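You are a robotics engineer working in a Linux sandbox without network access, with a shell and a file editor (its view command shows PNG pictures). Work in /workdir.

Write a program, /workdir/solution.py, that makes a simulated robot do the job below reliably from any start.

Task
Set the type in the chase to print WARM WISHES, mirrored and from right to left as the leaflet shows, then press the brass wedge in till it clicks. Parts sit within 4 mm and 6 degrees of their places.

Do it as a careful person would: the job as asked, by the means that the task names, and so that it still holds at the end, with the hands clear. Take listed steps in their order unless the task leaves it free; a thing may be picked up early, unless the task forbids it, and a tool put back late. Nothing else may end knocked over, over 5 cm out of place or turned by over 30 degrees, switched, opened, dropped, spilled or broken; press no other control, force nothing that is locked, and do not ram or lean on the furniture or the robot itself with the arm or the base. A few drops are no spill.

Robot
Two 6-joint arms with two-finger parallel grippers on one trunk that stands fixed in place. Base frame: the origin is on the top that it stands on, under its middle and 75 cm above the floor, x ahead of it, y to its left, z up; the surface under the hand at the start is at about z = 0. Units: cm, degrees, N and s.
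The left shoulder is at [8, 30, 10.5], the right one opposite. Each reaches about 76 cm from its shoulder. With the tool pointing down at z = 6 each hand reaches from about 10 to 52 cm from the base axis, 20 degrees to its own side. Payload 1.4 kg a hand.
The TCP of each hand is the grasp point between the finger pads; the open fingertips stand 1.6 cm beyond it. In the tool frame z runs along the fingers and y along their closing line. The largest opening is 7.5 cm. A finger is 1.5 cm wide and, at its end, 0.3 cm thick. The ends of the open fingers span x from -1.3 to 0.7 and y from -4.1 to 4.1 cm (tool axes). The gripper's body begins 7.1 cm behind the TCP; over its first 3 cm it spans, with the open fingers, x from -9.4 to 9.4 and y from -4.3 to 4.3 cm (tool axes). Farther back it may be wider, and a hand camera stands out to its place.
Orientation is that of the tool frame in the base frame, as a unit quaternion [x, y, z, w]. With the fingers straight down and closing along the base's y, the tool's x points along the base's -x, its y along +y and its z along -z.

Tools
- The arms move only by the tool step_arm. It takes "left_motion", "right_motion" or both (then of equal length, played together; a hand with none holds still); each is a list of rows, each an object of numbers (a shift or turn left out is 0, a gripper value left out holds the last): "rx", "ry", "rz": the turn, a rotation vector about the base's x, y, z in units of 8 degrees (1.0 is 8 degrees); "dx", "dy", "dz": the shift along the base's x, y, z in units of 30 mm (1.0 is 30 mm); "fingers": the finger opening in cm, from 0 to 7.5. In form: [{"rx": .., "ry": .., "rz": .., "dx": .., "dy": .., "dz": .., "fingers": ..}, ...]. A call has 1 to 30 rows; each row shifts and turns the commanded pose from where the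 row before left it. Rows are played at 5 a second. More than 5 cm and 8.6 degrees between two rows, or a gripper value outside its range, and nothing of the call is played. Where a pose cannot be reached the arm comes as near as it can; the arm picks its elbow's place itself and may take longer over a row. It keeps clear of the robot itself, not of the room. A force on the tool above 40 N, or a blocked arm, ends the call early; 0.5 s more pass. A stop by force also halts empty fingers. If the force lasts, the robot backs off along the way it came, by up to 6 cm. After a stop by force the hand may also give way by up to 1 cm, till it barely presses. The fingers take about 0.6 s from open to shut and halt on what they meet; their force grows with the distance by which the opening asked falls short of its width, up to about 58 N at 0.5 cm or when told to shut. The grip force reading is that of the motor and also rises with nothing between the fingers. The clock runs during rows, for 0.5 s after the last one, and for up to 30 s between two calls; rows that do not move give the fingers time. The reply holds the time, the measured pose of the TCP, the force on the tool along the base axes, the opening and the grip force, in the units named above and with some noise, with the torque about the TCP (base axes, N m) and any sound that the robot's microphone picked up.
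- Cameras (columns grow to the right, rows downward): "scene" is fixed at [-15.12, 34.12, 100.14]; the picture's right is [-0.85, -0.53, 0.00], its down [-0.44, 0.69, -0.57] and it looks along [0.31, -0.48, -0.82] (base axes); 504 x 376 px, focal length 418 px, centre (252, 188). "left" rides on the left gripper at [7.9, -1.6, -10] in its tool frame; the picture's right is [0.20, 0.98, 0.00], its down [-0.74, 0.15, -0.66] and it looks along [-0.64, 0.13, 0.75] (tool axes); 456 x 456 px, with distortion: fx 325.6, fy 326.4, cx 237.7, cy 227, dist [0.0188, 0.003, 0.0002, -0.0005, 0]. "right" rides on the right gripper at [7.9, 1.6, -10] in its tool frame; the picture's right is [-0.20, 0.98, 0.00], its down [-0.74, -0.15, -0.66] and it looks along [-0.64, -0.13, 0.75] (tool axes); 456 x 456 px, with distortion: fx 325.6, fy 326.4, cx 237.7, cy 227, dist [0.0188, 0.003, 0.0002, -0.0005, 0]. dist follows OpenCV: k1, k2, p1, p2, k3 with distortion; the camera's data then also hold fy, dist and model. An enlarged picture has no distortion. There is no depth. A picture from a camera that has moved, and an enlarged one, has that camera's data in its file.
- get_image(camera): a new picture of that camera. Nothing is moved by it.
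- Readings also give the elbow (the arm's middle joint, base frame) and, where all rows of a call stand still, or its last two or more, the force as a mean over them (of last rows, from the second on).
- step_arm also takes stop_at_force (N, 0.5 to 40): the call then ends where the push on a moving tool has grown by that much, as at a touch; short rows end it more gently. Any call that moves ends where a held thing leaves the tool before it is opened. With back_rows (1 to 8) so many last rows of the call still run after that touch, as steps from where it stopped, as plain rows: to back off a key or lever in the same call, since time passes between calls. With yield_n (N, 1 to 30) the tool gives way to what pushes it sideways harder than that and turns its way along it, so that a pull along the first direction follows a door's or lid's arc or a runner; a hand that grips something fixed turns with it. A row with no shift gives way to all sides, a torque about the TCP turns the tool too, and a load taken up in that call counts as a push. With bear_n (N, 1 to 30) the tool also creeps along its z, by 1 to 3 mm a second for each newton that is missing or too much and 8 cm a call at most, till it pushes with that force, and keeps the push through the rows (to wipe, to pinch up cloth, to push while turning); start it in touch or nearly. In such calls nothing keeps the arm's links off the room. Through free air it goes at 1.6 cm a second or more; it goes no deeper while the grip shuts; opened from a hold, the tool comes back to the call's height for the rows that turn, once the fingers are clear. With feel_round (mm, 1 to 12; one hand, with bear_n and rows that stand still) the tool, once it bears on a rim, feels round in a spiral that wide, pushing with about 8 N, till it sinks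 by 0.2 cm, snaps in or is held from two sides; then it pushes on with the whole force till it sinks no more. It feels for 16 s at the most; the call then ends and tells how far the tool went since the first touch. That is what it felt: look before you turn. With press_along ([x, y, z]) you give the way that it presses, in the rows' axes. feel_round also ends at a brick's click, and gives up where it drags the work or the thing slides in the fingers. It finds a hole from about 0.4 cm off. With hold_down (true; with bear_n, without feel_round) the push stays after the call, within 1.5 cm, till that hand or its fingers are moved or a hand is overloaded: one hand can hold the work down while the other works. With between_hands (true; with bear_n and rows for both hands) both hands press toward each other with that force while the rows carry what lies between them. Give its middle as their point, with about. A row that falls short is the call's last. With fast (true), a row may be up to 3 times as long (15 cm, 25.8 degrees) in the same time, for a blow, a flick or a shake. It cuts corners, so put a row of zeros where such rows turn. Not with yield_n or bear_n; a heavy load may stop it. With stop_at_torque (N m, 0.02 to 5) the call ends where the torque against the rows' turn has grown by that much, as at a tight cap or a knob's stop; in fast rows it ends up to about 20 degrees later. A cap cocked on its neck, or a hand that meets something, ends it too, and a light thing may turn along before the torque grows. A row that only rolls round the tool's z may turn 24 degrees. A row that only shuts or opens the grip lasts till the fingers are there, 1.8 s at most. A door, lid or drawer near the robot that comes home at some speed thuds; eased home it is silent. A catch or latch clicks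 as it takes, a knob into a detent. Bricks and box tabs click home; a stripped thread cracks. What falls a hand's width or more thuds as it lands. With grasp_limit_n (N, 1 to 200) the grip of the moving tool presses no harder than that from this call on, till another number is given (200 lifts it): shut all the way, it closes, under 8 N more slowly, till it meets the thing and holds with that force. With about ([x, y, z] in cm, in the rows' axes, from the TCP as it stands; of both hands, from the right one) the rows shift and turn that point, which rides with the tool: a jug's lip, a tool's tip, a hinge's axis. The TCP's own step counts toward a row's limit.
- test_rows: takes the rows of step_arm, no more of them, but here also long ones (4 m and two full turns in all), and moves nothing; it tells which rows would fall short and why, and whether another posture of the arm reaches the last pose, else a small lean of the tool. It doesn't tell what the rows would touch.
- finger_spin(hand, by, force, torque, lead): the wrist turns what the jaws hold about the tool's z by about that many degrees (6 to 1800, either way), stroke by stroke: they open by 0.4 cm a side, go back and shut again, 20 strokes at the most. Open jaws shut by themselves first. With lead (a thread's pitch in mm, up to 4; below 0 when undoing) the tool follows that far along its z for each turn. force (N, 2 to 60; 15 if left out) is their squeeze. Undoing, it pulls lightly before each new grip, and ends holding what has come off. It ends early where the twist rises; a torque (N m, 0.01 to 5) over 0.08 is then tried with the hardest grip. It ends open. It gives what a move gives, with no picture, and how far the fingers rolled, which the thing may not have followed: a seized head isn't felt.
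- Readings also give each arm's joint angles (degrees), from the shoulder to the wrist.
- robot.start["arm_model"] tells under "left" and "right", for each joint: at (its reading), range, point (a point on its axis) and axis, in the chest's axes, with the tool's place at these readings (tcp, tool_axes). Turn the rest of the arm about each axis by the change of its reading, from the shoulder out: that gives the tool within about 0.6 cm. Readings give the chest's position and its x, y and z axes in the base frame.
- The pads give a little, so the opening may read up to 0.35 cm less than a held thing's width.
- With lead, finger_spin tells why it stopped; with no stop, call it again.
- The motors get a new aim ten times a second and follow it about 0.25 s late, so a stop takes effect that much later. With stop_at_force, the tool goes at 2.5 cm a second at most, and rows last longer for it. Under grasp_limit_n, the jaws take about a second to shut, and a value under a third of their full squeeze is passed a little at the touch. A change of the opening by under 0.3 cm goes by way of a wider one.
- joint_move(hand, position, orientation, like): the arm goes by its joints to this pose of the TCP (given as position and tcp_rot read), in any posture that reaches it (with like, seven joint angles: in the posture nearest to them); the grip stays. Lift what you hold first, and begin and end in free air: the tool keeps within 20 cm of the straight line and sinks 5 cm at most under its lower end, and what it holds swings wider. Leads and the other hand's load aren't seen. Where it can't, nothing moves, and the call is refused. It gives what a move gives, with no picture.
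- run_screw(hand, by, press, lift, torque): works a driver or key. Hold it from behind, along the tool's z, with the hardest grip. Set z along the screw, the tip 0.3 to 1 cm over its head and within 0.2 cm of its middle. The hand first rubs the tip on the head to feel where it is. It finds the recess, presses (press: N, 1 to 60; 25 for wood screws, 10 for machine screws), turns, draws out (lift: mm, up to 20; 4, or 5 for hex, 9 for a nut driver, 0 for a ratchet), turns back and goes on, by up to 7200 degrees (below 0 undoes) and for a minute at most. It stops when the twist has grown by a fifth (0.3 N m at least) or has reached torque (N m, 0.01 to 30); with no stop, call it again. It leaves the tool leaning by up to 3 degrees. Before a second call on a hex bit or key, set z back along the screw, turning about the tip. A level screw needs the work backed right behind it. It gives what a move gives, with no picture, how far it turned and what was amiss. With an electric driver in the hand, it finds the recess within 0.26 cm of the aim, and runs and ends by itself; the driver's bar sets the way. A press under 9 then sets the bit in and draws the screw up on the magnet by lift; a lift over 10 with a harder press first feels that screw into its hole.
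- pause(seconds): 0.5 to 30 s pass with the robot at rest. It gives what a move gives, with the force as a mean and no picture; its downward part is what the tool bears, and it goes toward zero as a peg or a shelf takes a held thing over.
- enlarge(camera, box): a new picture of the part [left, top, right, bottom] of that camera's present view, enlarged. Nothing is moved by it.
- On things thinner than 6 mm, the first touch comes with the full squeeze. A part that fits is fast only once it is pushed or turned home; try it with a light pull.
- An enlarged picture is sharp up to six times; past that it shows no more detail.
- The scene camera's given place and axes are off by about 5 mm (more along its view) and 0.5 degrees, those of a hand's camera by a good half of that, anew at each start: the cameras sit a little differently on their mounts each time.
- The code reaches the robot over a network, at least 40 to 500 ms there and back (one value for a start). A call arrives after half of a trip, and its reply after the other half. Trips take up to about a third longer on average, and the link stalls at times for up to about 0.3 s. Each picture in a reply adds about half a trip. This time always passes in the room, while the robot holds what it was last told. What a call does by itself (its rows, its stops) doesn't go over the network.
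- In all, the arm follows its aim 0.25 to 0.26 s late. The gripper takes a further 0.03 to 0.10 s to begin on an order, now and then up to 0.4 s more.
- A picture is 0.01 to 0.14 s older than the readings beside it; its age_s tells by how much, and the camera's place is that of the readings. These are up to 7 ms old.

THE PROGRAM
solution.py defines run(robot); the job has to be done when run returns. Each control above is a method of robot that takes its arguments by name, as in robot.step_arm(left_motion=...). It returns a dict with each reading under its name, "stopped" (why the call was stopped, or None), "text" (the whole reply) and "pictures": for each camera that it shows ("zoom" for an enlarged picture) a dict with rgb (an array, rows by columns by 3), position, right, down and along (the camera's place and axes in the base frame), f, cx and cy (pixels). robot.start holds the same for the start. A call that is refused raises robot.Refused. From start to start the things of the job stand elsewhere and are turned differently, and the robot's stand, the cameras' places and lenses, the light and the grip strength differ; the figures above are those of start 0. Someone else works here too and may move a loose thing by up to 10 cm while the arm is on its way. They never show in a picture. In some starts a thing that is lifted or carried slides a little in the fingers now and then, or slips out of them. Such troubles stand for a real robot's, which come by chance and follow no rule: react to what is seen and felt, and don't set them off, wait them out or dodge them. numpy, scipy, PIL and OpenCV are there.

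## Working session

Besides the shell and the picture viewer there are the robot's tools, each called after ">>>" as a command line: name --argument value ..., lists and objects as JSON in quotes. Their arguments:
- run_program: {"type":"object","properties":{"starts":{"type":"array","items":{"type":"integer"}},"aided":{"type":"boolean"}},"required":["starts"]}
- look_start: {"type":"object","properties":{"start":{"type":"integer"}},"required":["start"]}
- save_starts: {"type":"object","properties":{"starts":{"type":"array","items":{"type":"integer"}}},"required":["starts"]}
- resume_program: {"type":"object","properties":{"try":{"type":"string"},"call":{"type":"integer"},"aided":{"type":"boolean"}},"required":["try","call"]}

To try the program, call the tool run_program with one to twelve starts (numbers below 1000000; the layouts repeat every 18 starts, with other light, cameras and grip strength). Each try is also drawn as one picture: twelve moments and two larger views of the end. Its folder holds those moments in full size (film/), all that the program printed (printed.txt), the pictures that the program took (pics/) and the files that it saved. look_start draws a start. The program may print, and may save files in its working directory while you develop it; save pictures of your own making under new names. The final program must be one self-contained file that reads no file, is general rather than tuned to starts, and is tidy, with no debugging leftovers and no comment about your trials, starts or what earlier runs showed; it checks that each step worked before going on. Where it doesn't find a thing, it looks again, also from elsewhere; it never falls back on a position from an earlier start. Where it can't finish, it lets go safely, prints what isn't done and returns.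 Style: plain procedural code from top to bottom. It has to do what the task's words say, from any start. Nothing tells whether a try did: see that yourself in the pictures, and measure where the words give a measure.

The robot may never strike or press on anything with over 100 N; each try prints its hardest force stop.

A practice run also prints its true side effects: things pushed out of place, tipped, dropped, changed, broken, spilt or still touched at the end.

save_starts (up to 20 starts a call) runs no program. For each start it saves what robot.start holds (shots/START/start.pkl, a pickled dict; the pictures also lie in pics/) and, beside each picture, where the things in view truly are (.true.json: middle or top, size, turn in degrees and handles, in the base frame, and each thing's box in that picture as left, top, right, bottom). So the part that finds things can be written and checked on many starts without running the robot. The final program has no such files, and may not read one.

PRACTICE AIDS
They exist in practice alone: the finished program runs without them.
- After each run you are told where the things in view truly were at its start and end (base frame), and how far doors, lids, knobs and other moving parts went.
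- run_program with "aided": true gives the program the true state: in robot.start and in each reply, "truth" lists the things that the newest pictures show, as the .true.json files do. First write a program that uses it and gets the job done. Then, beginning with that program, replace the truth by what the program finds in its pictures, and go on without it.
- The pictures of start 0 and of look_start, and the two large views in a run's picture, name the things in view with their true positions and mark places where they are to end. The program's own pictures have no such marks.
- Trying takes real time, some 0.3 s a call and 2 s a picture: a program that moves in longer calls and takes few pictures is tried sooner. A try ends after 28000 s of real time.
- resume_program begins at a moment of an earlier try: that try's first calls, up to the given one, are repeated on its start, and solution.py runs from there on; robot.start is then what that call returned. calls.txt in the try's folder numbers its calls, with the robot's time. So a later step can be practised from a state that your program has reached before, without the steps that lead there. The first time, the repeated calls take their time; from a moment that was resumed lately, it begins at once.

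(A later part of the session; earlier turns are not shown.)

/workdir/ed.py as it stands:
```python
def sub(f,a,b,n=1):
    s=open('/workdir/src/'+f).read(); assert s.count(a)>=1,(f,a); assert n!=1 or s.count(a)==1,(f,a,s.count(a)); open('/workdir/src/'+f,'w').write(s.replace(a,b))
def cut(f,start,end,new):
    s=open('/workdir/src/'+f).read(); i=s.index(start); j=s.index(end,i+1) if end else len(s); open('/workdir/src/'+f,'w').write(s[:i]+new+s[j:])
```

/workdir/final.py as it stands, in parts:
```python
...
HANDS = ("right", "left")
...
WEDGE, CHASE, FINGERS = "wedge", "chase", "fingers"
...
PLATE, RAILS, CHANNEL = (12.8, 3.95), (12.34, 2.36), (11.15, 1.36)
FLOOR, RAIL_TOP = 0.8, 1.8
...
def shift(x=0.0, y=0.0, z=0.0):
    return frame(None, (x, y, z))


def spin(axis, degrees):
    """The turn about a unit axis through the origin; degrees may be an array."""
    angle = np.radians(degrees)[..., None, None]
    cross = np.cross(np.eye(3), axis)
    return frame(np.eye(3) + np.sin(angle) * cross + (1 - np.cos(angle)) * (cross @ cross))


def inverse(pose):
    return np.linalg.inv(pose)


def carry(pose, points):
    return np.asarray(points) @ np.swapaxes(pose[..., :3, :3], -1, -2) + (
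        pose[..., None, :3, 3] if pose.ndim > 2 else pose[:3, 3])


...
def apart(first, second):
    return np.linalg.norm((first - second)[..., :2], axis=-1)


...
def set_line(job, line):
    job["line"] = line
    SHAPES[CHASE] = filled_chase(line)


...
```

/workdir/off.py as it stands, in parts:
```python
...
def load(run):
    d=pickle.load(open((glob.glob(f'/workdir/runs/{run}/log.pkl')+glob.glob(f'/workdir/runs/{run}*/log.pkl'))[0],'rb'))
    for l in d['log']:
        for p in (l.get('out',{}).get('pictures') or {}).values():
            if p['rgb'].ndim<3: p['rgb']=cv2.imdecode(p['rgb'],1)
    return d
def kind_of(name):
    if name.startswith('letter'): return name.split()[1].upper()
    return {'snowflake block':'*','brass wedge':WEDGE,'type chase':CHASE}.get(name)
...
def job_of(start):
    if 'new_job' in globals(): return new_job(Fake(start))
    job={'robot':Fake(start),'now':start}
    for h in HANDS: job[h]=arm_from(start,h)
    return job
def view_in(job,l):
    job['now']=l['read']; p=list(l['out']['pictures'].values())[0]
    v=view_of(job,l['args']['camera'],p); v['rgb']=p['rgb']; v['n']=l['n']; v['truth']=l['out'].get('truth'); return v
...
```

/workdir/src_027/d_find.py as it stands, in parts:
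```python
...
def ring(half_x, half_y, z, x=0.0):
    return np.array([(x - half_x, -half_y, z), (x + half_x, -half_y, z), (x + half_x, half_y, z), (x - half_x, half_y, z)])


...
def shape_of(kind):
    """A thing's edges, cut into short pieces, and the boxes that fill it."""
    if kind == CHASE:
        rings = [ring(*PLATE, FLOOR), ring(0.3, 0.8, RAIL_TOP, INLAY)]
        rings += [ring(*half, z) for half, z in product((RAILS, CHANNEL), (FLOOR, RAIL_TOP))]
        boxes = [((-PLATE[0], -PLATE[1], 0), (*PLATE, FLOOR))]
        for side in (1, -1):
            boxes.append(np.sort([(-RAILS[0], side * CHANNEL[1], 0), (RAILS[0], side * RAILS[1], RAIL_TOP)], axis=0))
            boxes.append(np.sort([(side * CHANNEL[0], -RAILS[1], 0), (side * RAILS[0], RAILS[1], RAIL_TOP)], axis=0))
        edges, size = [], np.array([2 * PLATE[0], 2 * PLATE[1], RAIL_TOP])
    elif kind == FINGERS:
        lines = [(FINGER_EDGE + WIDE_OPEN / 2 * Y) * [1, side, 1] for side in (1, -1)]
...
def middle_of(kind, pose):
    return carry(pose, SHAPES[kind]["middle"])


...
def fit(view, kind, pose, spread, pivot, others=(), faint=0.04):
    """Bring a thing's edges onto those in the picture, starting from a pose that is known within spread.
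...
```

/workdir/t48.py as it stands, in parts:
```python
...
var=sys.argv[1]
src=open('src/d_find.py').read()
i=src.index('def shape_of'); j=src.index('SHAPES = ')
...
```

View /workdir/pics/a.png

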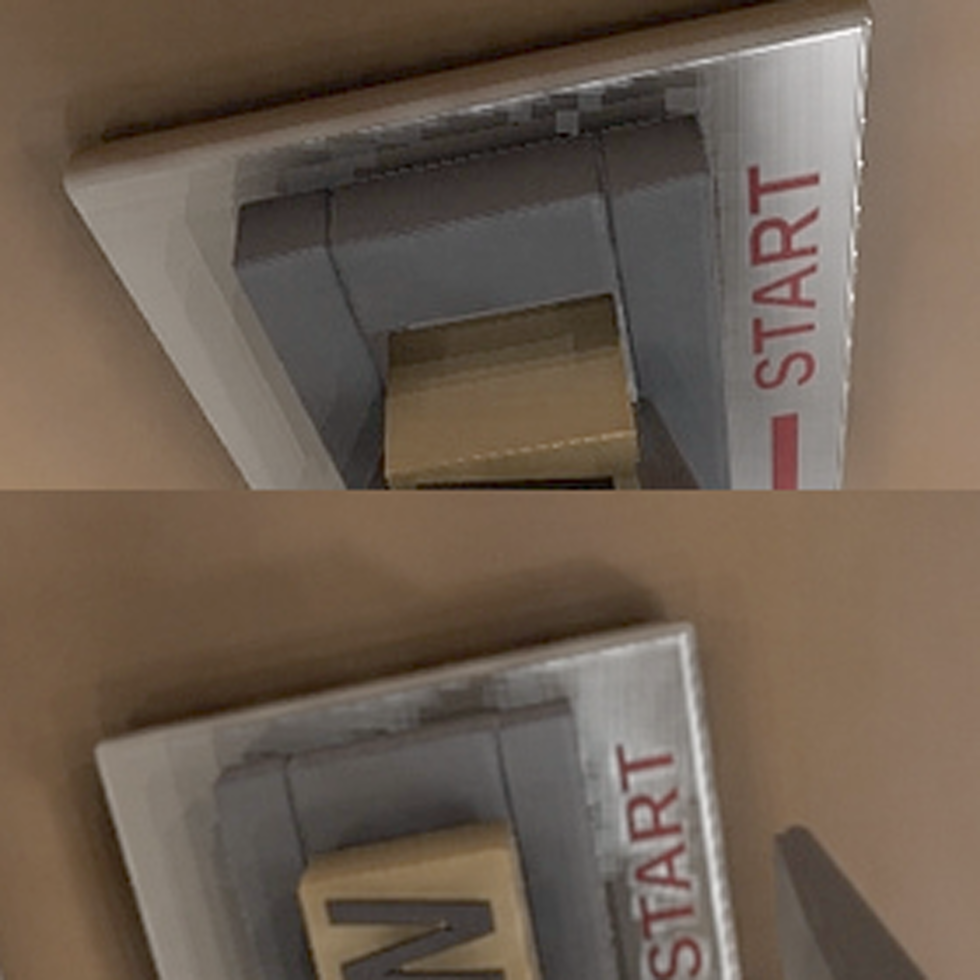

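```bash
cd /workdir && python - <<'EOF'
from ed import *
sub('d_find.py','rings = [ring(*PLATE, FLOOR), ring(0.3','rings = [ring(*PLATE, 0.1), ring(*PLATE, FLOOR), ring(0.3')
EOF
cat > t49.py <<'EOF'
from off import *
import glob
def variant(v,old,F,mode):
    c=F[0]; dxs,pen,sx=mode
    fits=[fit(v,CHASE,p,c['spread'],p@inverse(c['prior'])@c['axes'],c['others'],0.07) for p in [old]+[f['prior'] for f in F[1:]]]
    fits=[f for f in fits if f]
    if not fits: return None
    best=max(fits,key=lambda it:it['score']-1.5*apart(it['pose'][:3,3],old[:3,3]))
    if dxs:
        b=best['pose']; back=(inverse(b)@old)[0,3]
        wide=c['spread'][0]>0.44
        more=[fit(v,CHASE,b@shift((0 if wide else back)+dx),np.array([sx,.1,.15,.4,.4,.4]),b@inverse(c['prior'])@c['axes'],c['others'],0.07) for dx in dxs]
        best=max([best]+[f for f in more if f],key=lambda it:it['score']-(1.5 if wide else pen)*abs((inverse(it['pose'])@old)[0,3]))
    return best if best['body']>=.52 and best['sight']>=.12 else None
for mode in eval(sys.argv[1]):
  rows=[]
  for dd in sorted(glob.glob('runs/02[6789]*')):
    run=dd[5:]; lim=200 if run.endswith('99') else 9999
    d=load(run); L={l['n']:l for l in d['log']}; job=job_of(d['start'])
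    for h in HANDS: job[h]=d['job'][h]
    byn={}
    for f in d['fits']:
        if f['res']: byn.setdefault(f['n'],[]).append(f)
    delta=np.eye(4)
    for n,F in byn.items():
        line=[l for m,l in d['lines'] if m<n][-1]
        C=[f for f in F if f['kind']==CHASE]; B=[f for f in F if f['kind']!=CHASE]
        if n>lim or not C: continue
        if not B or len({f['kind'] for f in B})>1: delta=np.eye(4); continue
        old=C[0]['prior']; c=max(C,key=lambda f:f['res']['score']-1.5*apart(f['res']['pose'][:3,3],old[:3,3])); b=max(B,key=lambda f:f['res']['score'])
        set_line(job,line); v=view_in(job,L[n]); v['pose']=c['cam']
        r=variant(v,old@delta,C,mode); pose=r['pose'] if r else old@delta
        delta=inverse(c['res']['pose'] if c['res']['body']>=.52 else old)@pose
        t=L[n]['out'].get('truth'); t=t['things'] if isinstance(t,dict) else t
        tc=[x for x in t if 'chase' in x['name']]; tb=[x for x in t if kind_of(x['name'])==b['kind']]
        if not tc or not tb or b['res']['score']<2: continue
        inv=inverse(shift(*tc[0]['centre'])@spin(Z,tc[0]['yaw'])@shift(z=-0.9))
        est=carry(inverse(pose),middle_of(b['kind'],b['res']['pose']))
        tr=min((carry(inv,np.array(x['centre'])) for x in tb),key=lambda p:np.linalg.norm(p-est))
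        rows.append((run,n,len(line),est-tr,tr[2]))
  E=np.array([r[3] for r in rows]); low=np.array([r[4]<3 for r in rows])
  print(mode,low.sum(),'mean',E[low].mean(0),'sd',E[low].std(0).round(3),'x>.35,.5,.7',[(abs(E[low,0])>k).sum() for k in(.35,.5,.7)],'neg',(E[low,0]<-.35).sum(),flush=True)
EOF
export OMP_NUM_THREADS=1 OPENBLAS_NUM_THREADS=1; time (python t49.py "[((),0,0),((-.45,0,.45),1.5,.15)]" & python t49.py "[((0,),4,.12),((-.45,0,.45),4,.15)]"; wait)
```

```text
((), 0, 0) 1213 mean [ 0.08  0.   -0.01] sd [0.17 0.06 0.12] x>.35,.5,.7 [np.int64(54), np.int64(28), np.int64(13)] neg 8
((0,), 4, 0.12) 1213 mean [ 0.08  0.   -0.01] sd [0.18 0.06 0.12] x>.35,.5,.7 [np.int64(52), np.int64(28), np.int64(12)] neg 5
((-0.45, 0, 0.45), 1.5, 0.15) 1213 mean [ 0.08  0.   -0.01] sd [0.17 0.06 0.12] x>.35,.5,.7 [np.int64(60), np.int64(28), np.int64(14)] neg 6
((-0.45, 0, 0.45), 4, 0.15) 1213 mean [ 0.08  0.   -0.02] sd [0.16 0.06 0.12] x>.35,.5,.7 [np.int64(55), np.int64(27), np.int64(11)] neg 5
real	4m17.328s
user	8m9.222s
sys	0m2.178s
```

```bash
cd /workdir && grep MISSED runs/02[6789]*/out.txt | grep -v start99 | cut -c6-80; grep -c "blocked \[" runs/02[6789]*/out.txt | grep -v ":0" | tr '\n' ' '; grep -n 'lost at\|lose(' src/*.py | cut -c1-170
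```

```text
026_start40/out.txt:   MISSED 17.0 [-0.   -0.11  0.25]
026_start5/out.txt:   MISSED 17.0 [ 0.13 -0.33  1.08]
026_start5/out.txt:   MISSED 17.0 [-0.01 -0.86  1.25]
026_start5/out.txt:   MISSED 17.0 [-0.21 -0.56  0.97]
026_start5/out.txt:   MISSED -17.0 [-0.06  0.27  0.83]
027_start67/out.txt:   MISSED 17.0 [ 0.69 -0.03  0.72]
028_start83/out.txt:   MISSED -17.0 [-0.14  0.51  1.23]
028_start83/out.txt:   MISSED -17.0 [-0.12  0.27  1.29]
runs/026_start5/out.txt:1 runs/027_start60/out.txt:1 runs/027_start67/out.txt:1 runs/028_start75/out.txt:1 runs/029_start99/out.txt:60 src/e_know.py:6:           "shunned": [], "lost at": None, "heading": None, "heard": []}
src/e_know.py:270:def lose(job, point):
src/e_know.py:273:    job["lost at"] = point * (X + Y)
src/e_know.py:292:        lose(job, place)
src/e_know.py:315:        near = job["lost at"] if job["lost at"] is not None else (alike + [job["chase"]["pose"][:3, 3]])[0]
src/e_know.py:330:        elif any(thing["looks"] == 5 and thing["scale"] > 15 for thing in unsure) and job["lost at"] is not None:
src/e_know.py:350:            if not search(job, np.array([28.0, 0, 0]) if job["lost at"] is None else job["lost at"]):
src/e_know.py:361:            lose(job, old["pose"][:3, 3])
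src/g_work.py:288:    lose(job, carry(job["chase"]["pose"], slot[:3, 3]))
src/h_run.py:23:    lose(job, place)
src/h_run.py:33:        examine(job, still[0]) if still else lose(job, place)
src/h_run.py:58:    job["lost at"] = None
src/h_run.py:127:    lose(job, carry(job["chase"]["pose"], slot[:3, 3]))
```

```bash
cd /workdir && wc -l src/*.py && cat src/e_know.py
```

```text
   146 src/a_head.py
   332 src/b_arm.py
   122 src/c_view.py
   377 src/d_find.py
    54 src/dev.py
   366 src/e_know.py
   199 src/f_plan.py
   321 src/g_work.py
   177 src/h_run.py
  2094 total
# ---------------------------------------------------------------- what is known of the table

def new_job(robot):
    """All that the program knows. The line holds the kinds and poses, in the chase's frame, of the blocks set."""
    job = {"robot": robot, "now": robot.start, "wood tones": {}, "sightings": [], "things": [], "chase": None,
           "shunned": [], "lost at": None, "heading": None, "heard": []}
    job.update({name: np.zeros(CORE.shape, bool) for name in ("table", "wood", "searched")})
    job.update({name: np.zeros(CORE.shape) for name in ("views", "votes")})
    job.update({hand: arm_from(robot.start, hand) for hand in HANDS})
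    set_line(job, [])
    measure_room(job)
    return job


def place_of(thing):
    return middle_of(thing["kind"], thing["pose"])


def apart(first, second):
    return np.linalg.norm((first - second)[..., :2], axis=-1)


def forget(job, thing):
    job["things"] = [other for other in job["things"] if other is not thing]


def over_chase(job, points, margin=0.0):
    if job["chase"] is None:
        return np.zeros(np.shape(points)[:-1], bool)
    return (np.abs(carry(inverse(job["chase"]["pose"]), points)[..., :2]) < np.add(PLATE, margin)).all(-1)


def measure_room(job):
    """Whatever large area has not been seen to be table counts as a wall."""
    unseen = ~(job["table"] | CORE | over_chase(job, CELLS, 1.5))
    tall = cv2.morphologyEx(unseen.astype(np.uint8), cv2.MORPH_OPEN, np.ones((int(8 / PITCH) + 1,) * 2))
    job["room"] = PITCH * (cv2.distanceTransform(1 - tall, cv2.DIST_L2, 5) - cv2.distanceTransform(tall, cv2.DIST_L2, 5))


def is_calibrated(job, camera):
    return camera == "scene" or any(seen["camera"] == camera for seen in job["sightings"])


def chart(job, view):
    """Enter in the map the wood and the trays that a picture shows, short of their far borders. Near and steep sights count most."""
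    slant, doubt = (64, 1.6) if view["camera"] == "scene" else (70, 0.4)
    sight = table_in_sight(view, slant=slant) & table_in_sight(view, CELLS + doubt * Z, 80)
    wood, tray = (sample(view, layer, CELLS) > 0.6 for layer in ("wood", "tray"))
    beyond = sum(sample(view, layer, CELLS + doubt * Z) for layer in ("wood", "tray")) > 0.6
    table = cv2.morphologyEx(((wood | tray) & beyond & sight).astype(np.uint8), cv2.MORPH_OPEN, np.ones((3, 3)))
    labels = cv2.connectedComponents(table)[1]
    joined = np.isin(labels, labels[(job["room"] > 0) & (table > 0)])
    weight = eye_of(view)[2] ** 2 / np.linalg.norm(CELLS - eye_of(view), axis=-1) ** 4
    job["views"] += weight * sight
    job["votes"] += weight * joined
    job["table"] = job["votes"] > 0.4 * job["views"]
    job["wood"] |= joined & wood
    measure_room(job)


def record(job, found, before=None):
    """Turn a fit into a thing. Near sights of upright things are kept to learn the arms' errors from."""
    view = found["view"]
    thing = {key: found[key] for key in ("kind", "pose", "score")}
    thing.update({key: view[key] for key in ("camera", "joints", "read")})
    thing.update(local=inverse(view["pose"]) @ found["pose"], scale=scale_at(view, found["pose"][:3, 3]),
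                 sure=found["sure"] if "sure" in found else is_sure(found), before=before, looks=0,
                 evidence=before["evidence"] if before else 0.0)
    if view["camera"] != "scene" and thing["sure"] and tilt(thing["pose"]) < 12 and (
            found["sight"] > 0.45 if thing["kind"] == CHASE else thing["scale"] > 15):
        job["sightings"].append(thing)
    return thing


def sighted_poses(job, things):
    cameras = np.array([thing["read"] for thing in things])
    for hand in HANDS:
        own = [index for index, thing in enumerate(things) if thing["camera"] == hand]
        if own:
            joints = np.array([things[index]["joints"] for index in own])
            cameras[own] = placed_camera(job, {"camera": hand, "read": cameras[own], "joints": joints})
    return cameras @ np.array([thing["local"] for thing in things])


def calibrate(job, hand):
    """Find the errors of the joint readings with which things stand level on the table and stay where they were."""
    arm, seen = job[hand], [thing for thing in job["sightings"] if thing["camera"] == hand][-60:]
    if not seen:
        return
    earlier = [thing["before"] or thing for thing in seen]
    cm, degrees = np.array([(0.15 + 4 / thing["scale"], 0.6 if thing["kind"] == CHASE else 0.5 + 30 / thing["scale"])
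                            for thing in seen]).T
    earlier_cm = np.array([1.5 if thing["camera"] == "scene" else 0.15 + 4 / thing["scale"] for thing in earlier])

    def misses(slack):
        arm["slack"] = slack
        poses, before = sighted_poses(job, seen), sighted_poses(job, earlier)
        turned = np.degrees(np.cross(before[:, :3, 0], poses[:, :3, 0])[:, 2])
        return np.r_[slack / [1.2, 1.5, 1.5, 2, 2, 3], (poses[:, 2, 3] - 0.1) / (cm + 0.1), turned / (degrees + 0.5),
                     (np.degrees(poses[:, :2, 2]).T / degrees).ravel(),
                     ((poses - before)[:, :3, 3].T / np.hypot(cm, earlier_cm)).ravel()]

    arm["slack"] = least_squares(misses, arm["slack"], loss="soft_l1", max_nfev=12).x
    for thing in job["things"] + [job["chase"]]:
        if thing and thing["camera"] == hand:
            thing["pose"] = sighted_poses(job, [thing])[0]


def calibrate_lens(job, hand):
    """Find where the camera sits on the hand, from the open fingertips in its picture."""
    view = look(job, hand)
    view.update(pose=job[hand]["given_lens"], clear=np.ones_like(view["clear"]))
    fits = [fit(view, FINGERS, np.eye(4), np.repeat([cm, 0.3], 3), np.eye(4)) for cm in (0.3, 0.5, 0.8)]
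    found = max(filter(None, fits), key=lambda item: item["body"], default=None)
    if found and found["body"] > 0.72:
        job[hand]["lens"] = inverse(found["pose"]) @ job[hand]["given_lens"]
        return True
    return False


def set_line(job, line):
    job["line"] = line
    SHAPES[CHASE] = filled_chase(line)


def sight_chase(job, view, reach, load=()):
    """Find the chase again, within reach of where it was. Returns whether it is there."""
    old = job["chase"]["pose"]
    starts, spread = [old], np.repeat([min(reach, 0.45), min(2.5 * reach, 1.3)], 3)
    if reach > 0.5:
        turns = old @ spin(Z, np.arange(-3 * reach, 3.1 * reach, 1.5))
        starts += [pose for _, _, pose in guesses(view, {CHASE: turns}, carry(old, 1.3 * Z), reach, 0.25)[:3]]
    others = [(pose, low - 0.15, high + 0.25) for pose, low, high in load]
    nearest = shift(np.clip(carry(inverse(old), tool_in(job, view)[:3, 3])[0], -10, 10), 0, FLOOR)
    fits = filter(None, [fit(view, CHASE, pose, spread, pose @ nearest, others, 0.07) for pose in starts])
    found = max(fits, key=lambda item: item["score"] - 1.5 * apart(item["pose"][:3, 3], old[:3, 3]), default=None)
    say("   chase", reach, f2(found), found and difference(inverse(old) @ found["pose"], np.eye(4)))
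    if found is None or found["body"] < 0.52 or found["sight"] < 0.12:
        return False
    job["chase"] = record(job, {**found, "sure": True}, job["chase"])
    return True


def in_line(job, points, margin):
    """Which points are at the blocks already set, or at the brass inlay."""
    if job["chase"] is None:
        return np.zeros(np.shape(points)[:-1], bool)
    local = carry(inverse(job["chase"]["pose"]), points)
    end = min([pose[0, 3] - WIDTH[kind] / 2 for kind, pose in job["line"]], default=np.inf)
    along = (local[..., 0] > end) | (local[..., 0] < INLAY + 0.5)
    return along & (np.abs(local[..., 1]) < CHANNEL[1] + margin) & over_chase(job, points)


def inherit(job, found):
    """Take a fit for the known thing of its kind that is nearest, if it has not been moved."""
    twins = [thing for thing in job["things"] if thing["kind"] == found["kind"] and thing["sure"]]
    known = min(twins, key=lambda thing: apart(place_of(thing), place_of(found)), default=None)
    if known is None or apart(place_of(known), place_of(found)) > 3.5:
        return None
    turned = Rotation.from_matrix((inverse(known["pose"]) @ found["pose"])[:3, :3]).as_rotvec(degrees=True)
    if found["kind"] in (*"I*ONSH", WEDGE) and abs(turned[2]) > 160:
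        if found["kind"] in "SH" and known["evidence"] < 0.5:
            return None
        found["pose"] = found["pose"] @ spin(Z, 180)
    return known if np.linalg.norm(difference(known["pose"], found["pose"])[3:]) < 15 else None


def notice(job, view):
    """Bring the map and the things up to date with a picture."""
    read_colours(job, view)
    if is_calibrated(job, view["camera"]):
        chart(job, view)
    if job["chase"] and job["chase"]["sure"]:
        if (table_in_sight(view, slant=50) & over_chase(job, CELLS)).sum() * PITCH ** 2 > 110 and view["camera"] != "scene":
            sight_chase(job, view, 3)
    else:
        spots = ([job["chase"]["pose"][:3, 3]] if job["chase"] else []) + grey_spots(view)
        for found in filter(None, (find_chase(view, spot, 9, job["heading"]) for spot in spots)):
            job["chase"] = record(job, found)
            break
    scales = view["f"] / np.linalg.norm(CELLS - eye_of(view), axis=-1)
    sight = table_in_sight(view, CELLS + 1.5 * Z, 62) & (scales > 6)
    where = sight & (job["room"] > -6) & (CELLS[..., 0] > -8) & ~in_line(job, CELLS, 0.6)
    tan, fresh = view["tan"].copy(), []
    for _ in range(20):
        spot = next_spot(view, tan, where)
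        if spot is None:
            break
        found = recognise(view, spot)
        if found and (is_sure(found) or found["body"] > 0.66 and found["tan"] > 0.6):
            tan[silhouette(view, found["kind"], found["pose"], 0.4)] = 0
            if not in_line(job, place_of(found), 0.2) and all(apart(place_of(found), place_of(new)) > 1 for new in fresh):
                fresh.append(record(job, found, inherit(job, found)))
        cv2.circle(tan, project(view, spot).astype(int).tolist(), int(1.3 * scale_at(view, spot)), 0, -1)
    plain = cv2.erode((sight & table_in_sight(view, slant=55)).astype(np.uint8), np.ones((int(4 / PITCH) + 1,) * 2)) > 0
    job["searched"] |= plain
    any_tan = cv2.GaussianBlur(sample(view, "tan", CELLS + 1.5 * Z), (0, 0), 1.2 / PITCH) > 0.1
    for old in list(job["things"]):
        place = place_of(old)
        near = [new for new in fresh if new["before"] is old or apart(place_of(new), place) < 1.6
                or new["kind"] == old["kind"] and apart(place_of(new), place) < 3.5]
        coarser = (view["camera"] == "scene" != old["camera"] and old["sure"]
                   and any(new["kind"] == old["kind"] and apart(place_of(new), place) < 2.5 for new in near))
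        if not coarser and (any(new["sure"] or not old["sure"] for new in near) or on_map(plain & ~any_tan, place)):
            forget(job, old)
            for new in near:
                new["looks"] = old["looks"]
        else:
            fresh = [new for new in fresh if not any(new is other for other in near)]
    job["things"] = [thing for thing in job["things"] + fresh if not in_line(job, place_of(thing), 0.2)]


def survey(job):
    """Go over the table with the scene camera."""
    whole = look(job, "scene")
    notice(job, whole)
    for x, y in product((12, 42), (-20, -52, 12, 40)):
        point = np.array([x, y, 0.0])
        if (table_in_sight(whole) & (apart(CELLS, point) < 15) & (job["room"] > 0)).sum() > 150:
            notice(job, look(job, "scene", point, 38))


def glance(job, hand, point, span):
    """Look at a point from where the hand is."""
    known = is_calibrated(job, hand)
    view = look(job, hand, point, span)
    notice(job, view)
    calibrate(job, hand)
    if is_calibrated(job, hand) and not known:
        chart(job, {**view, "pose": placed_camera(job, view)})


def inspect(job, point, hands=HANDS, distance=20.0, span=16.0, **wishes):
    """Look at a point with a hand's camera. Returns that hand, or None."""
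    hand = aim(job, hands, point, distance, **wishes)
    if hand:
        glance(job, hand, point, span)
    return hand


def oversee(job, point, span):
    """Look at a point with the scene camera, with the arms out of its way. Returns whether it is in that picture."""
    lens = job["robot"].start["pictures"]["scene"]
    pixel = project({"pose": camera_of(lens), "f": lens["f"], "centre": (lens["cx"], lens["cy"])}, point)
    if (pixel < 8).any() or (pixel > np.array(lens["rgb"].shape[1::-1]) - 8).any():
        return False
    for hand in HANDS:
        step_aside(job, hand, np.linspace(point, (point + lens["position"]) / 2, 16), np.zeros(16))
    notice(job, look(job, "scene", point, span))
    return True


def search(job, near, radius=200.0, from_above=True):
    """Look at one more part of the table that has not been searched, near a point. Returns whether there was one."""
    reach = np.minimum(*(apart(CELLS, job[hand]["points"][0]) for hand in HANDS))
    left = ~job["searched"] & (reach > 6) & (reach < 62) & (CELLS[..., 0] > -3) & (job["room"] > -5)
    left &= (apart(CELLS, near) < radius) & (apart(CELLS, np.zeros(3)) > 7)
    worth = cv2.GaussianBlur((left * np.where(job["room"] > 0, 1, 0.4)).astype(np.float32), (0, 0), 3 / PITCH)
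    worth *= left * (worth > 0.12) / (1 + apart(CELLS, near) / 15)
    if worth.max() <= 0:
        return False
    point = CELLS[np.unravel_index(worth.argmax(), worth.shape)]
    say("   search", point)
    if not (from_above and oversee(job, point, 34) and on_map(job["searched"], point)):
        inspect(job, point, distance=27, span=60, slant=22)
    job["searched"] |= apart(CELLS, point) < 4
    return True


def lose(job, point):
    """Note that a part has got away near a point, so that the table around it is searched again."""
    job["searched"] &= apart(CELLS, point) > 15
    job["lost at"] = point * (X + Y)


def examine(job, thing):
    """Look at a thing from near: from above, and then from its sides in turn. One that is not there is forgotten."""
    place, turn = place_of(thing), thing["looks"] % 5
    level = thing["pose"][:3, np.abs(thing["pose"][2, :3]).argmin()]
    toward = spin(Z, np.degrees(np.arctan2(level[1], level[0])) % 90 + 90 * turn)[:3, 0]
    thing["looks"] += 1
    near = inspect(job, place, **({"slant": 45, "toward": toward} if turn and not thing["sure"] else {}))
    if not near:
        oversee(job, place, 20)
    elif thing["sure"] and on_map(job["room"], place) < 12:
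        view = look(job, near)
        read_colours(job, view)
        chart(job, view)
    if any(other is thing for other in job["things"]) and (near and not thing["sure"] or thing["looks"] > 2):
        forget(job, thing)
    if thing["sure"] and not any(other["kind"] == thing["kind"] and apart(place_of(other), place) < 4 for other in job["things"]):
        lose(job, place)


def take_for_hidden(job, thing, kind):
    """Try whether a block that shows no glyph from any side is of this kind, lying on its face."""
    place = place_of(thing)
    thing["looks"] += 1
    hand = aim(job, HANDS, place, 20, slant=30)
    if hand:
        view = look(job, hand, place, 12)
        read_colours(job, view)
        found, best = identify(view, place, [kind], UPRIGHT @ spin(X, 180)), recognise(view, place)
        say("   hidden", f2(found, ("sight", "body", "score", "tan")), f2(best))
        if found and best and not is_sure(best) and found["body"] > 0.66 and found["score"] > best["score"] - 1.5:
            forget(job, thing)
            job["things"].append({**record(job, found), "sure": True})


def locate(job, kind):
    """A thing of this kind, seen from near if that can be done. The table is searched three times for it."""
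    rounds = 0
    for _ in range(150):
        alike = [place_of(thing) for thing in job["things"] if thing["kind"] == kind]
        near = job["lost at"] if job["lost at"] is not None else (alike + [job["chase"]["pose"][:3, 3]])[0]
        on_table = [thing for thing in job["things"] if on_map(job["room"], place_of(thing)) > -4 * thing["sure"]]
        sure = [thing for thing in on_table if thing["sure"] and thing["kind"] == kind and thing["looks"] < 7]
        unsure = sorted((thing for thing in on_table if not thing["sure"] and thing["looks"] < 6), key=lambda thing: (
            thing["looks"] > 0, thing["kind"] != kind, apart(place_of(thing), near) / 10 - thing["score"]))
        likely = [thing for thing in unsure if thing["looks"] == 0 or thing["scale"] > 15 and thing["score"] > 2.5 and thing["looks"] < 5]
        if sure:
            thing = min(sure, key=lambda item: item["looks"] / 3 - min(item["score"], 6))
            if thing["scale"] > 15 and (thing["camera"] != "scene" or thing["looks"]) or thing["looks"] > 1:
                return thing
            say("   examine", kind, place_of(thing), thing["score"], thing["scale"])
            examine(job, thing)
        elif likely:
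            say("   examine unsure", likely[0]["kind"], place_of(likely[0]), likely[0]["score"], likely[0]["looks"])
            examine(job, likely[0])
        elif any(thing["looks"] == 5 and thing["scale"] > 15 for thing in unsure) and job["lost at"] is not None:
            take_for_hidden(job, next(thing for thing in unsure if thing["looks"] == 5 and thing["scale"] > 15), kind)
        elif search(job, near, from_above=rounds != 1):
            continue
        elif unsure:
            say("   examine unsure", unsure[0]["kind"], place_of(unsure[0]), unsure[0]["score"], unsure[0]["looks"])
            take_for_hidden(job, unsure[0], kind) if unsure[0]["looks"] == 5 else examine(job, unsure[0])
        elif rounds < 2:
            rounds += 1
            job["searched"][:] = False
            job["things"] = [{**thing, "looks": 0} for thing in on_table if thing["sure"]]
        else:
            break
    raise Stuck(f"no part {kind} is to be found")


def locate_chase(job, hands=HANDS):
    """Find the chase, and see from above which end is which."""
    for attempt in range(16):
        if job["chase"] is None:
            if not search(job, np.array([28.0, 0, 0]) if job["lost at"] is None else job["lost at"]):
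                job["searched"][:] = False
            continue
        old = job["chase"]
        old["sure"] = False
        side = {"slant": 25, "toward": (old["pose"] @ spin(Z, 90 * attempt))[:3, 0]} if attempt else {}
        inspect(job, old["pose"][:3, 3], hands, distance=30, span=45, **side)
        if job["chase"]["sure"]:
            job["heading"] = heading(job["chase"]["pose"])
            return
        if job["chase"] is old and attempt % 3 == 2:
            lose(job, old["pose"][:3, 3])
            job["chase"] = None
        hands = HANDS
    raise Stuck("the chase is not to be found")
```

```bash
cd /workdir && cat src/h_run.py
```

```text
# ---------------------------------------------------------------- the job

def prepare(job):
    """Learn the cameras' mounts, the table and the chase."""
    for hand in HANDS:
        for _ in range(3):
            if calibrate_lens(job, hand):
                break
            say("lens failed", hand)
            move(job, hand, shift(-3, 0, 1) @ true_pose(job, hand))
    survey(job)
    say("chase", job["chase"] and job["chase"]["pose"][:3, 3], "".join(t["kind"][0] if t["sure"] else "?" for t in job["things"]))
    locate_chase(job)


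def recover(job, hand):
    """Open a hand that has lost its part, and look where the part fell."""
    place = true_pose(job, hand)[:3, 3] * (X + Y)
    say("   SLIPPED", place)
    job[hand]["held"] = None
    rise(job, hand, max(0.0, 10 - true_pose(job, hand)[2, 3]))
    open_wide(job, hand)
    lose(job, place)
    inspect(job, place, distance=24, span=24)


def handle(job, thing, grip, put):
    """Take a thing and set it into the line, or put it down in a pose. Returns whether it is in the line."""
    hand, place = grip["hand"], place_of(thing)
    if not pick(job, thing, grip):
        say("   pick failed")
        still = [other for other in job["things"] if other["kind"] == thing["kind"] and apart(place_of(other), place) < 4]
        examine(job, still[0]) if still else lose(job, place)
    elif put is not None:
        put_down(job, hand, put) or set_aside(job, hand)
    elif set_in_line(job, hand):
        return True
    else:
        say("   set failed")
        if job[hand]["held"]:
            set_aside(job, hand)
        locate_chase(job, [hand])
    return False


def slot_filled_by(job, thing):
    """The next slot, if a block stands in it already."""
    kind, seat = thing["kind"], inverse(job["chase"]["pose"]) @ thing["pose"]
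    for turn in (0, 180) if kind in EITHER_WAY else (0,):
        slot = next_slot(job, kind) @ spin(Z, turn)
        if (np.abs(difference(seat, slot)) < (0.4, 0.35, 0.5, 7, 7, 6)).all() and kind != WEDGE:
            return slot
    return None


def set_part(job, kind):
    """Bring the next part into the line."""
    job["lost at"] = None
    for _ in range(24):
        thing = locate(job, kind)
        slot = slot_filled_by(job, thing)
        if slot is not None:
            say("   in its slot already")
            forget(job, thing)
            set_line(job, job["line"] + [(kind, slot)])
            return
        plan = plan_move(job, thing)
        if plan is None:
            say("   no plan", kind, place_of(thing))
            if not search(job, place_of(thing), 16):
                examine(job, thing)
            continue
        say("=====", kind, job["robot"].n, plan[0]["hand"], int(plan[0]["lean"]), "LOOSE" * plan[0]["loose"], "cam", np.sign(plan[0]["in_hand"][0, 0]), "face", face_of(thing["pose"]), place_of(thing), plan[1] is None or (plan[1][:2, 3], face_of(plan[1])), round(job["now"]["clock"]))
        try:
            if handle(job, thing, *plan):
                say("TRUE", true_line(job))
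                return
        except Slipped:
            recover(job, plan[0]["hand"])
    raise Stuck(f"part {kind} would not go into the line")


def pressing_pose(turn, point):
    """The pose with this turn that has the lowest end of the shut fingertips at a point."""
    tips = carry(turn, FINGER_EDGE[1:3])
    return shift(*point - tips[tips[:, 2] < tips[:, 2].min() + 0.25].mean(0)) @ turn


def hover_to_press(job, top):
    """Bring a hand over the wedge's top, with its fingers as near to upright as can be. Returns that hand."""
    yaws, leans = np.array(list(product(range(0, 360, 30), (0, 8, -8, 16, -16, 26, -26, 38)))).T
    tools = np.array([pressing_pose(spin(Z, yaw) @ spin(Y, 180 - lean), top) for yaw, lean in zip(yaws, leans)])
    costs = np.array([reach_cost(job, hand, tools, 1.0, obstacles(job, top)) + np.abs(leans) / 5
                      + np.abs(joints_for(job[hand], tools)[0] - true_joints(job, hand)).max(1) / 100 for hand in HANDS])
    for side, index in zip(*np.unravel_index(np.argsort(costs, axis=None)[:8], costs.shape)):
        if costs[side, index] < np.inf and hover(job, HANDS[side], tools[index]):
            say("   press with", HANDS[side], yaws[index], leans[index], costs[side, index])
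            return HANDS[side]
    raise Stuck("no hand gets above the wedge")


def press_wedge(job):
    """Press on the wedge's top with shut fingers. Returns whether it has clicked; one that is not in its gap is left alone."""
    slot = job["line"][-1][1]
    set_line(job, job["line"][:-1])
    hand = hover_to_press(job, carry(job["chase"]["pose"] @ slot, WEDGE_TOP * Z))
    for force in (10, 14, 20):
        open_wide(job, hand)
        for span, reach in ((40, 2), (22, 0.4)):
            view = look(job, hand, carry(job["chase"]["pose"], slot[:3, 3]), span)
            sight_chase(job, view, reach, boxes_of(WEDGE, job["chase"]["pose"] @ slot))
        seat = seat_of(job, view, WEDGE, slot)
        if seat is None or force > 10 and seat[0, 3] - slot[0, 3] > 0.2:
            break
        top = carry(job["chase"]["pose"], (seat[0, 3], 0, FLOOR + WEDGE_TOP))
        above = pressing_pose(frame(true_pose(job, hand)[:3, :3]), top + 0.6 * Z)
        set_fingers(job, hand, 0)
        move(job, hand, raised(above, 0.4), pace=0.8)
        settle(job, hand, above, 0.15)
        bear_down(job, hand, force)
        say("   PRESS", force, difference(true_pose(job, hand), above), job["heard"])
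        play(job, hand, [np.r_[0.5 * Z, 0, 0, 0]] * 5)
        move(job, hand, raised(above, HOVER))
        if has_clicked(job):
            set_line(job, job["line"] + [(WEDGE, slot)])
            return True
    lose(job, carry(job["chase"]["pose"], slot[:3, 3]))
    locate_chase(job)
    return False


def parts_astray(job):
    """Look along the finished line, twice where need be. Returns the kinds of the blocks that are not seen in their slots."""
    line, unseen = job["line"], set(range(len(LINE)))
    for slant, first in product((15, 30), (8, 4, 0)):
        group = unseen & set(range(first, first + 4))
        point = carry(job["chase"]["pose"], line[first + 2][1][:3, 3])
        hand = group and aim(job, HANDS, point, 22, slant=slant)
        view = hand and look(job, hand, point, 24)
        if view and sight_chase(job, view, 2):
            for index in group:
                set_line(job, line[:index] + line[index + 1:])
                if seat_of(job, view, *line[index]) is not None:
                    unseen.remove(index)
            set_line(job, line)
    return [line[index][0] for index in sorted(unseen)]


def let_go(job):
    """Lower whatever is held until it rests, let go of it and lift the hands."""
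    for hand in HANDS:
        if job[hand]["held"]:
            height = load_of(job, hand)[2, 3]
            job[hand]["held"] = None
            move(job, hand, raised(true_pose(job, hand), -height), pace=0.5, stop_at_force=10)
            set_fingers(job, hand, min(opening(job, hand) + 1.5, WIDE_OPEN))
        rise(job, hand, max(0.0, 10 - true_pose(job, hand)[2, 3]))


def work(robot, job):
    try:
        prepare(job)
        for kind in LINE:
            set_part(job, kind)
        job["heard"].clear()
        for _ in range(3):
            set_part(job, WEDGE)
            if has_clicked(job) or press_wedge(job):
                break
        else:
            raise Stuck("the wedge has not clicked")
        astray = parts_astray(job)
        print("Not seen in place: " + " ".join(astray) if astray else "The line is set and the wedge has clicked home.")
    except (Stuck, robot.Refused) as trouble:
        let_go(job)
        print(f"Stopped: {trouble}. Not done:", *[*LINE, WEDGE][len(job["line"]):])
    say("TRUE", true_line(job))
```

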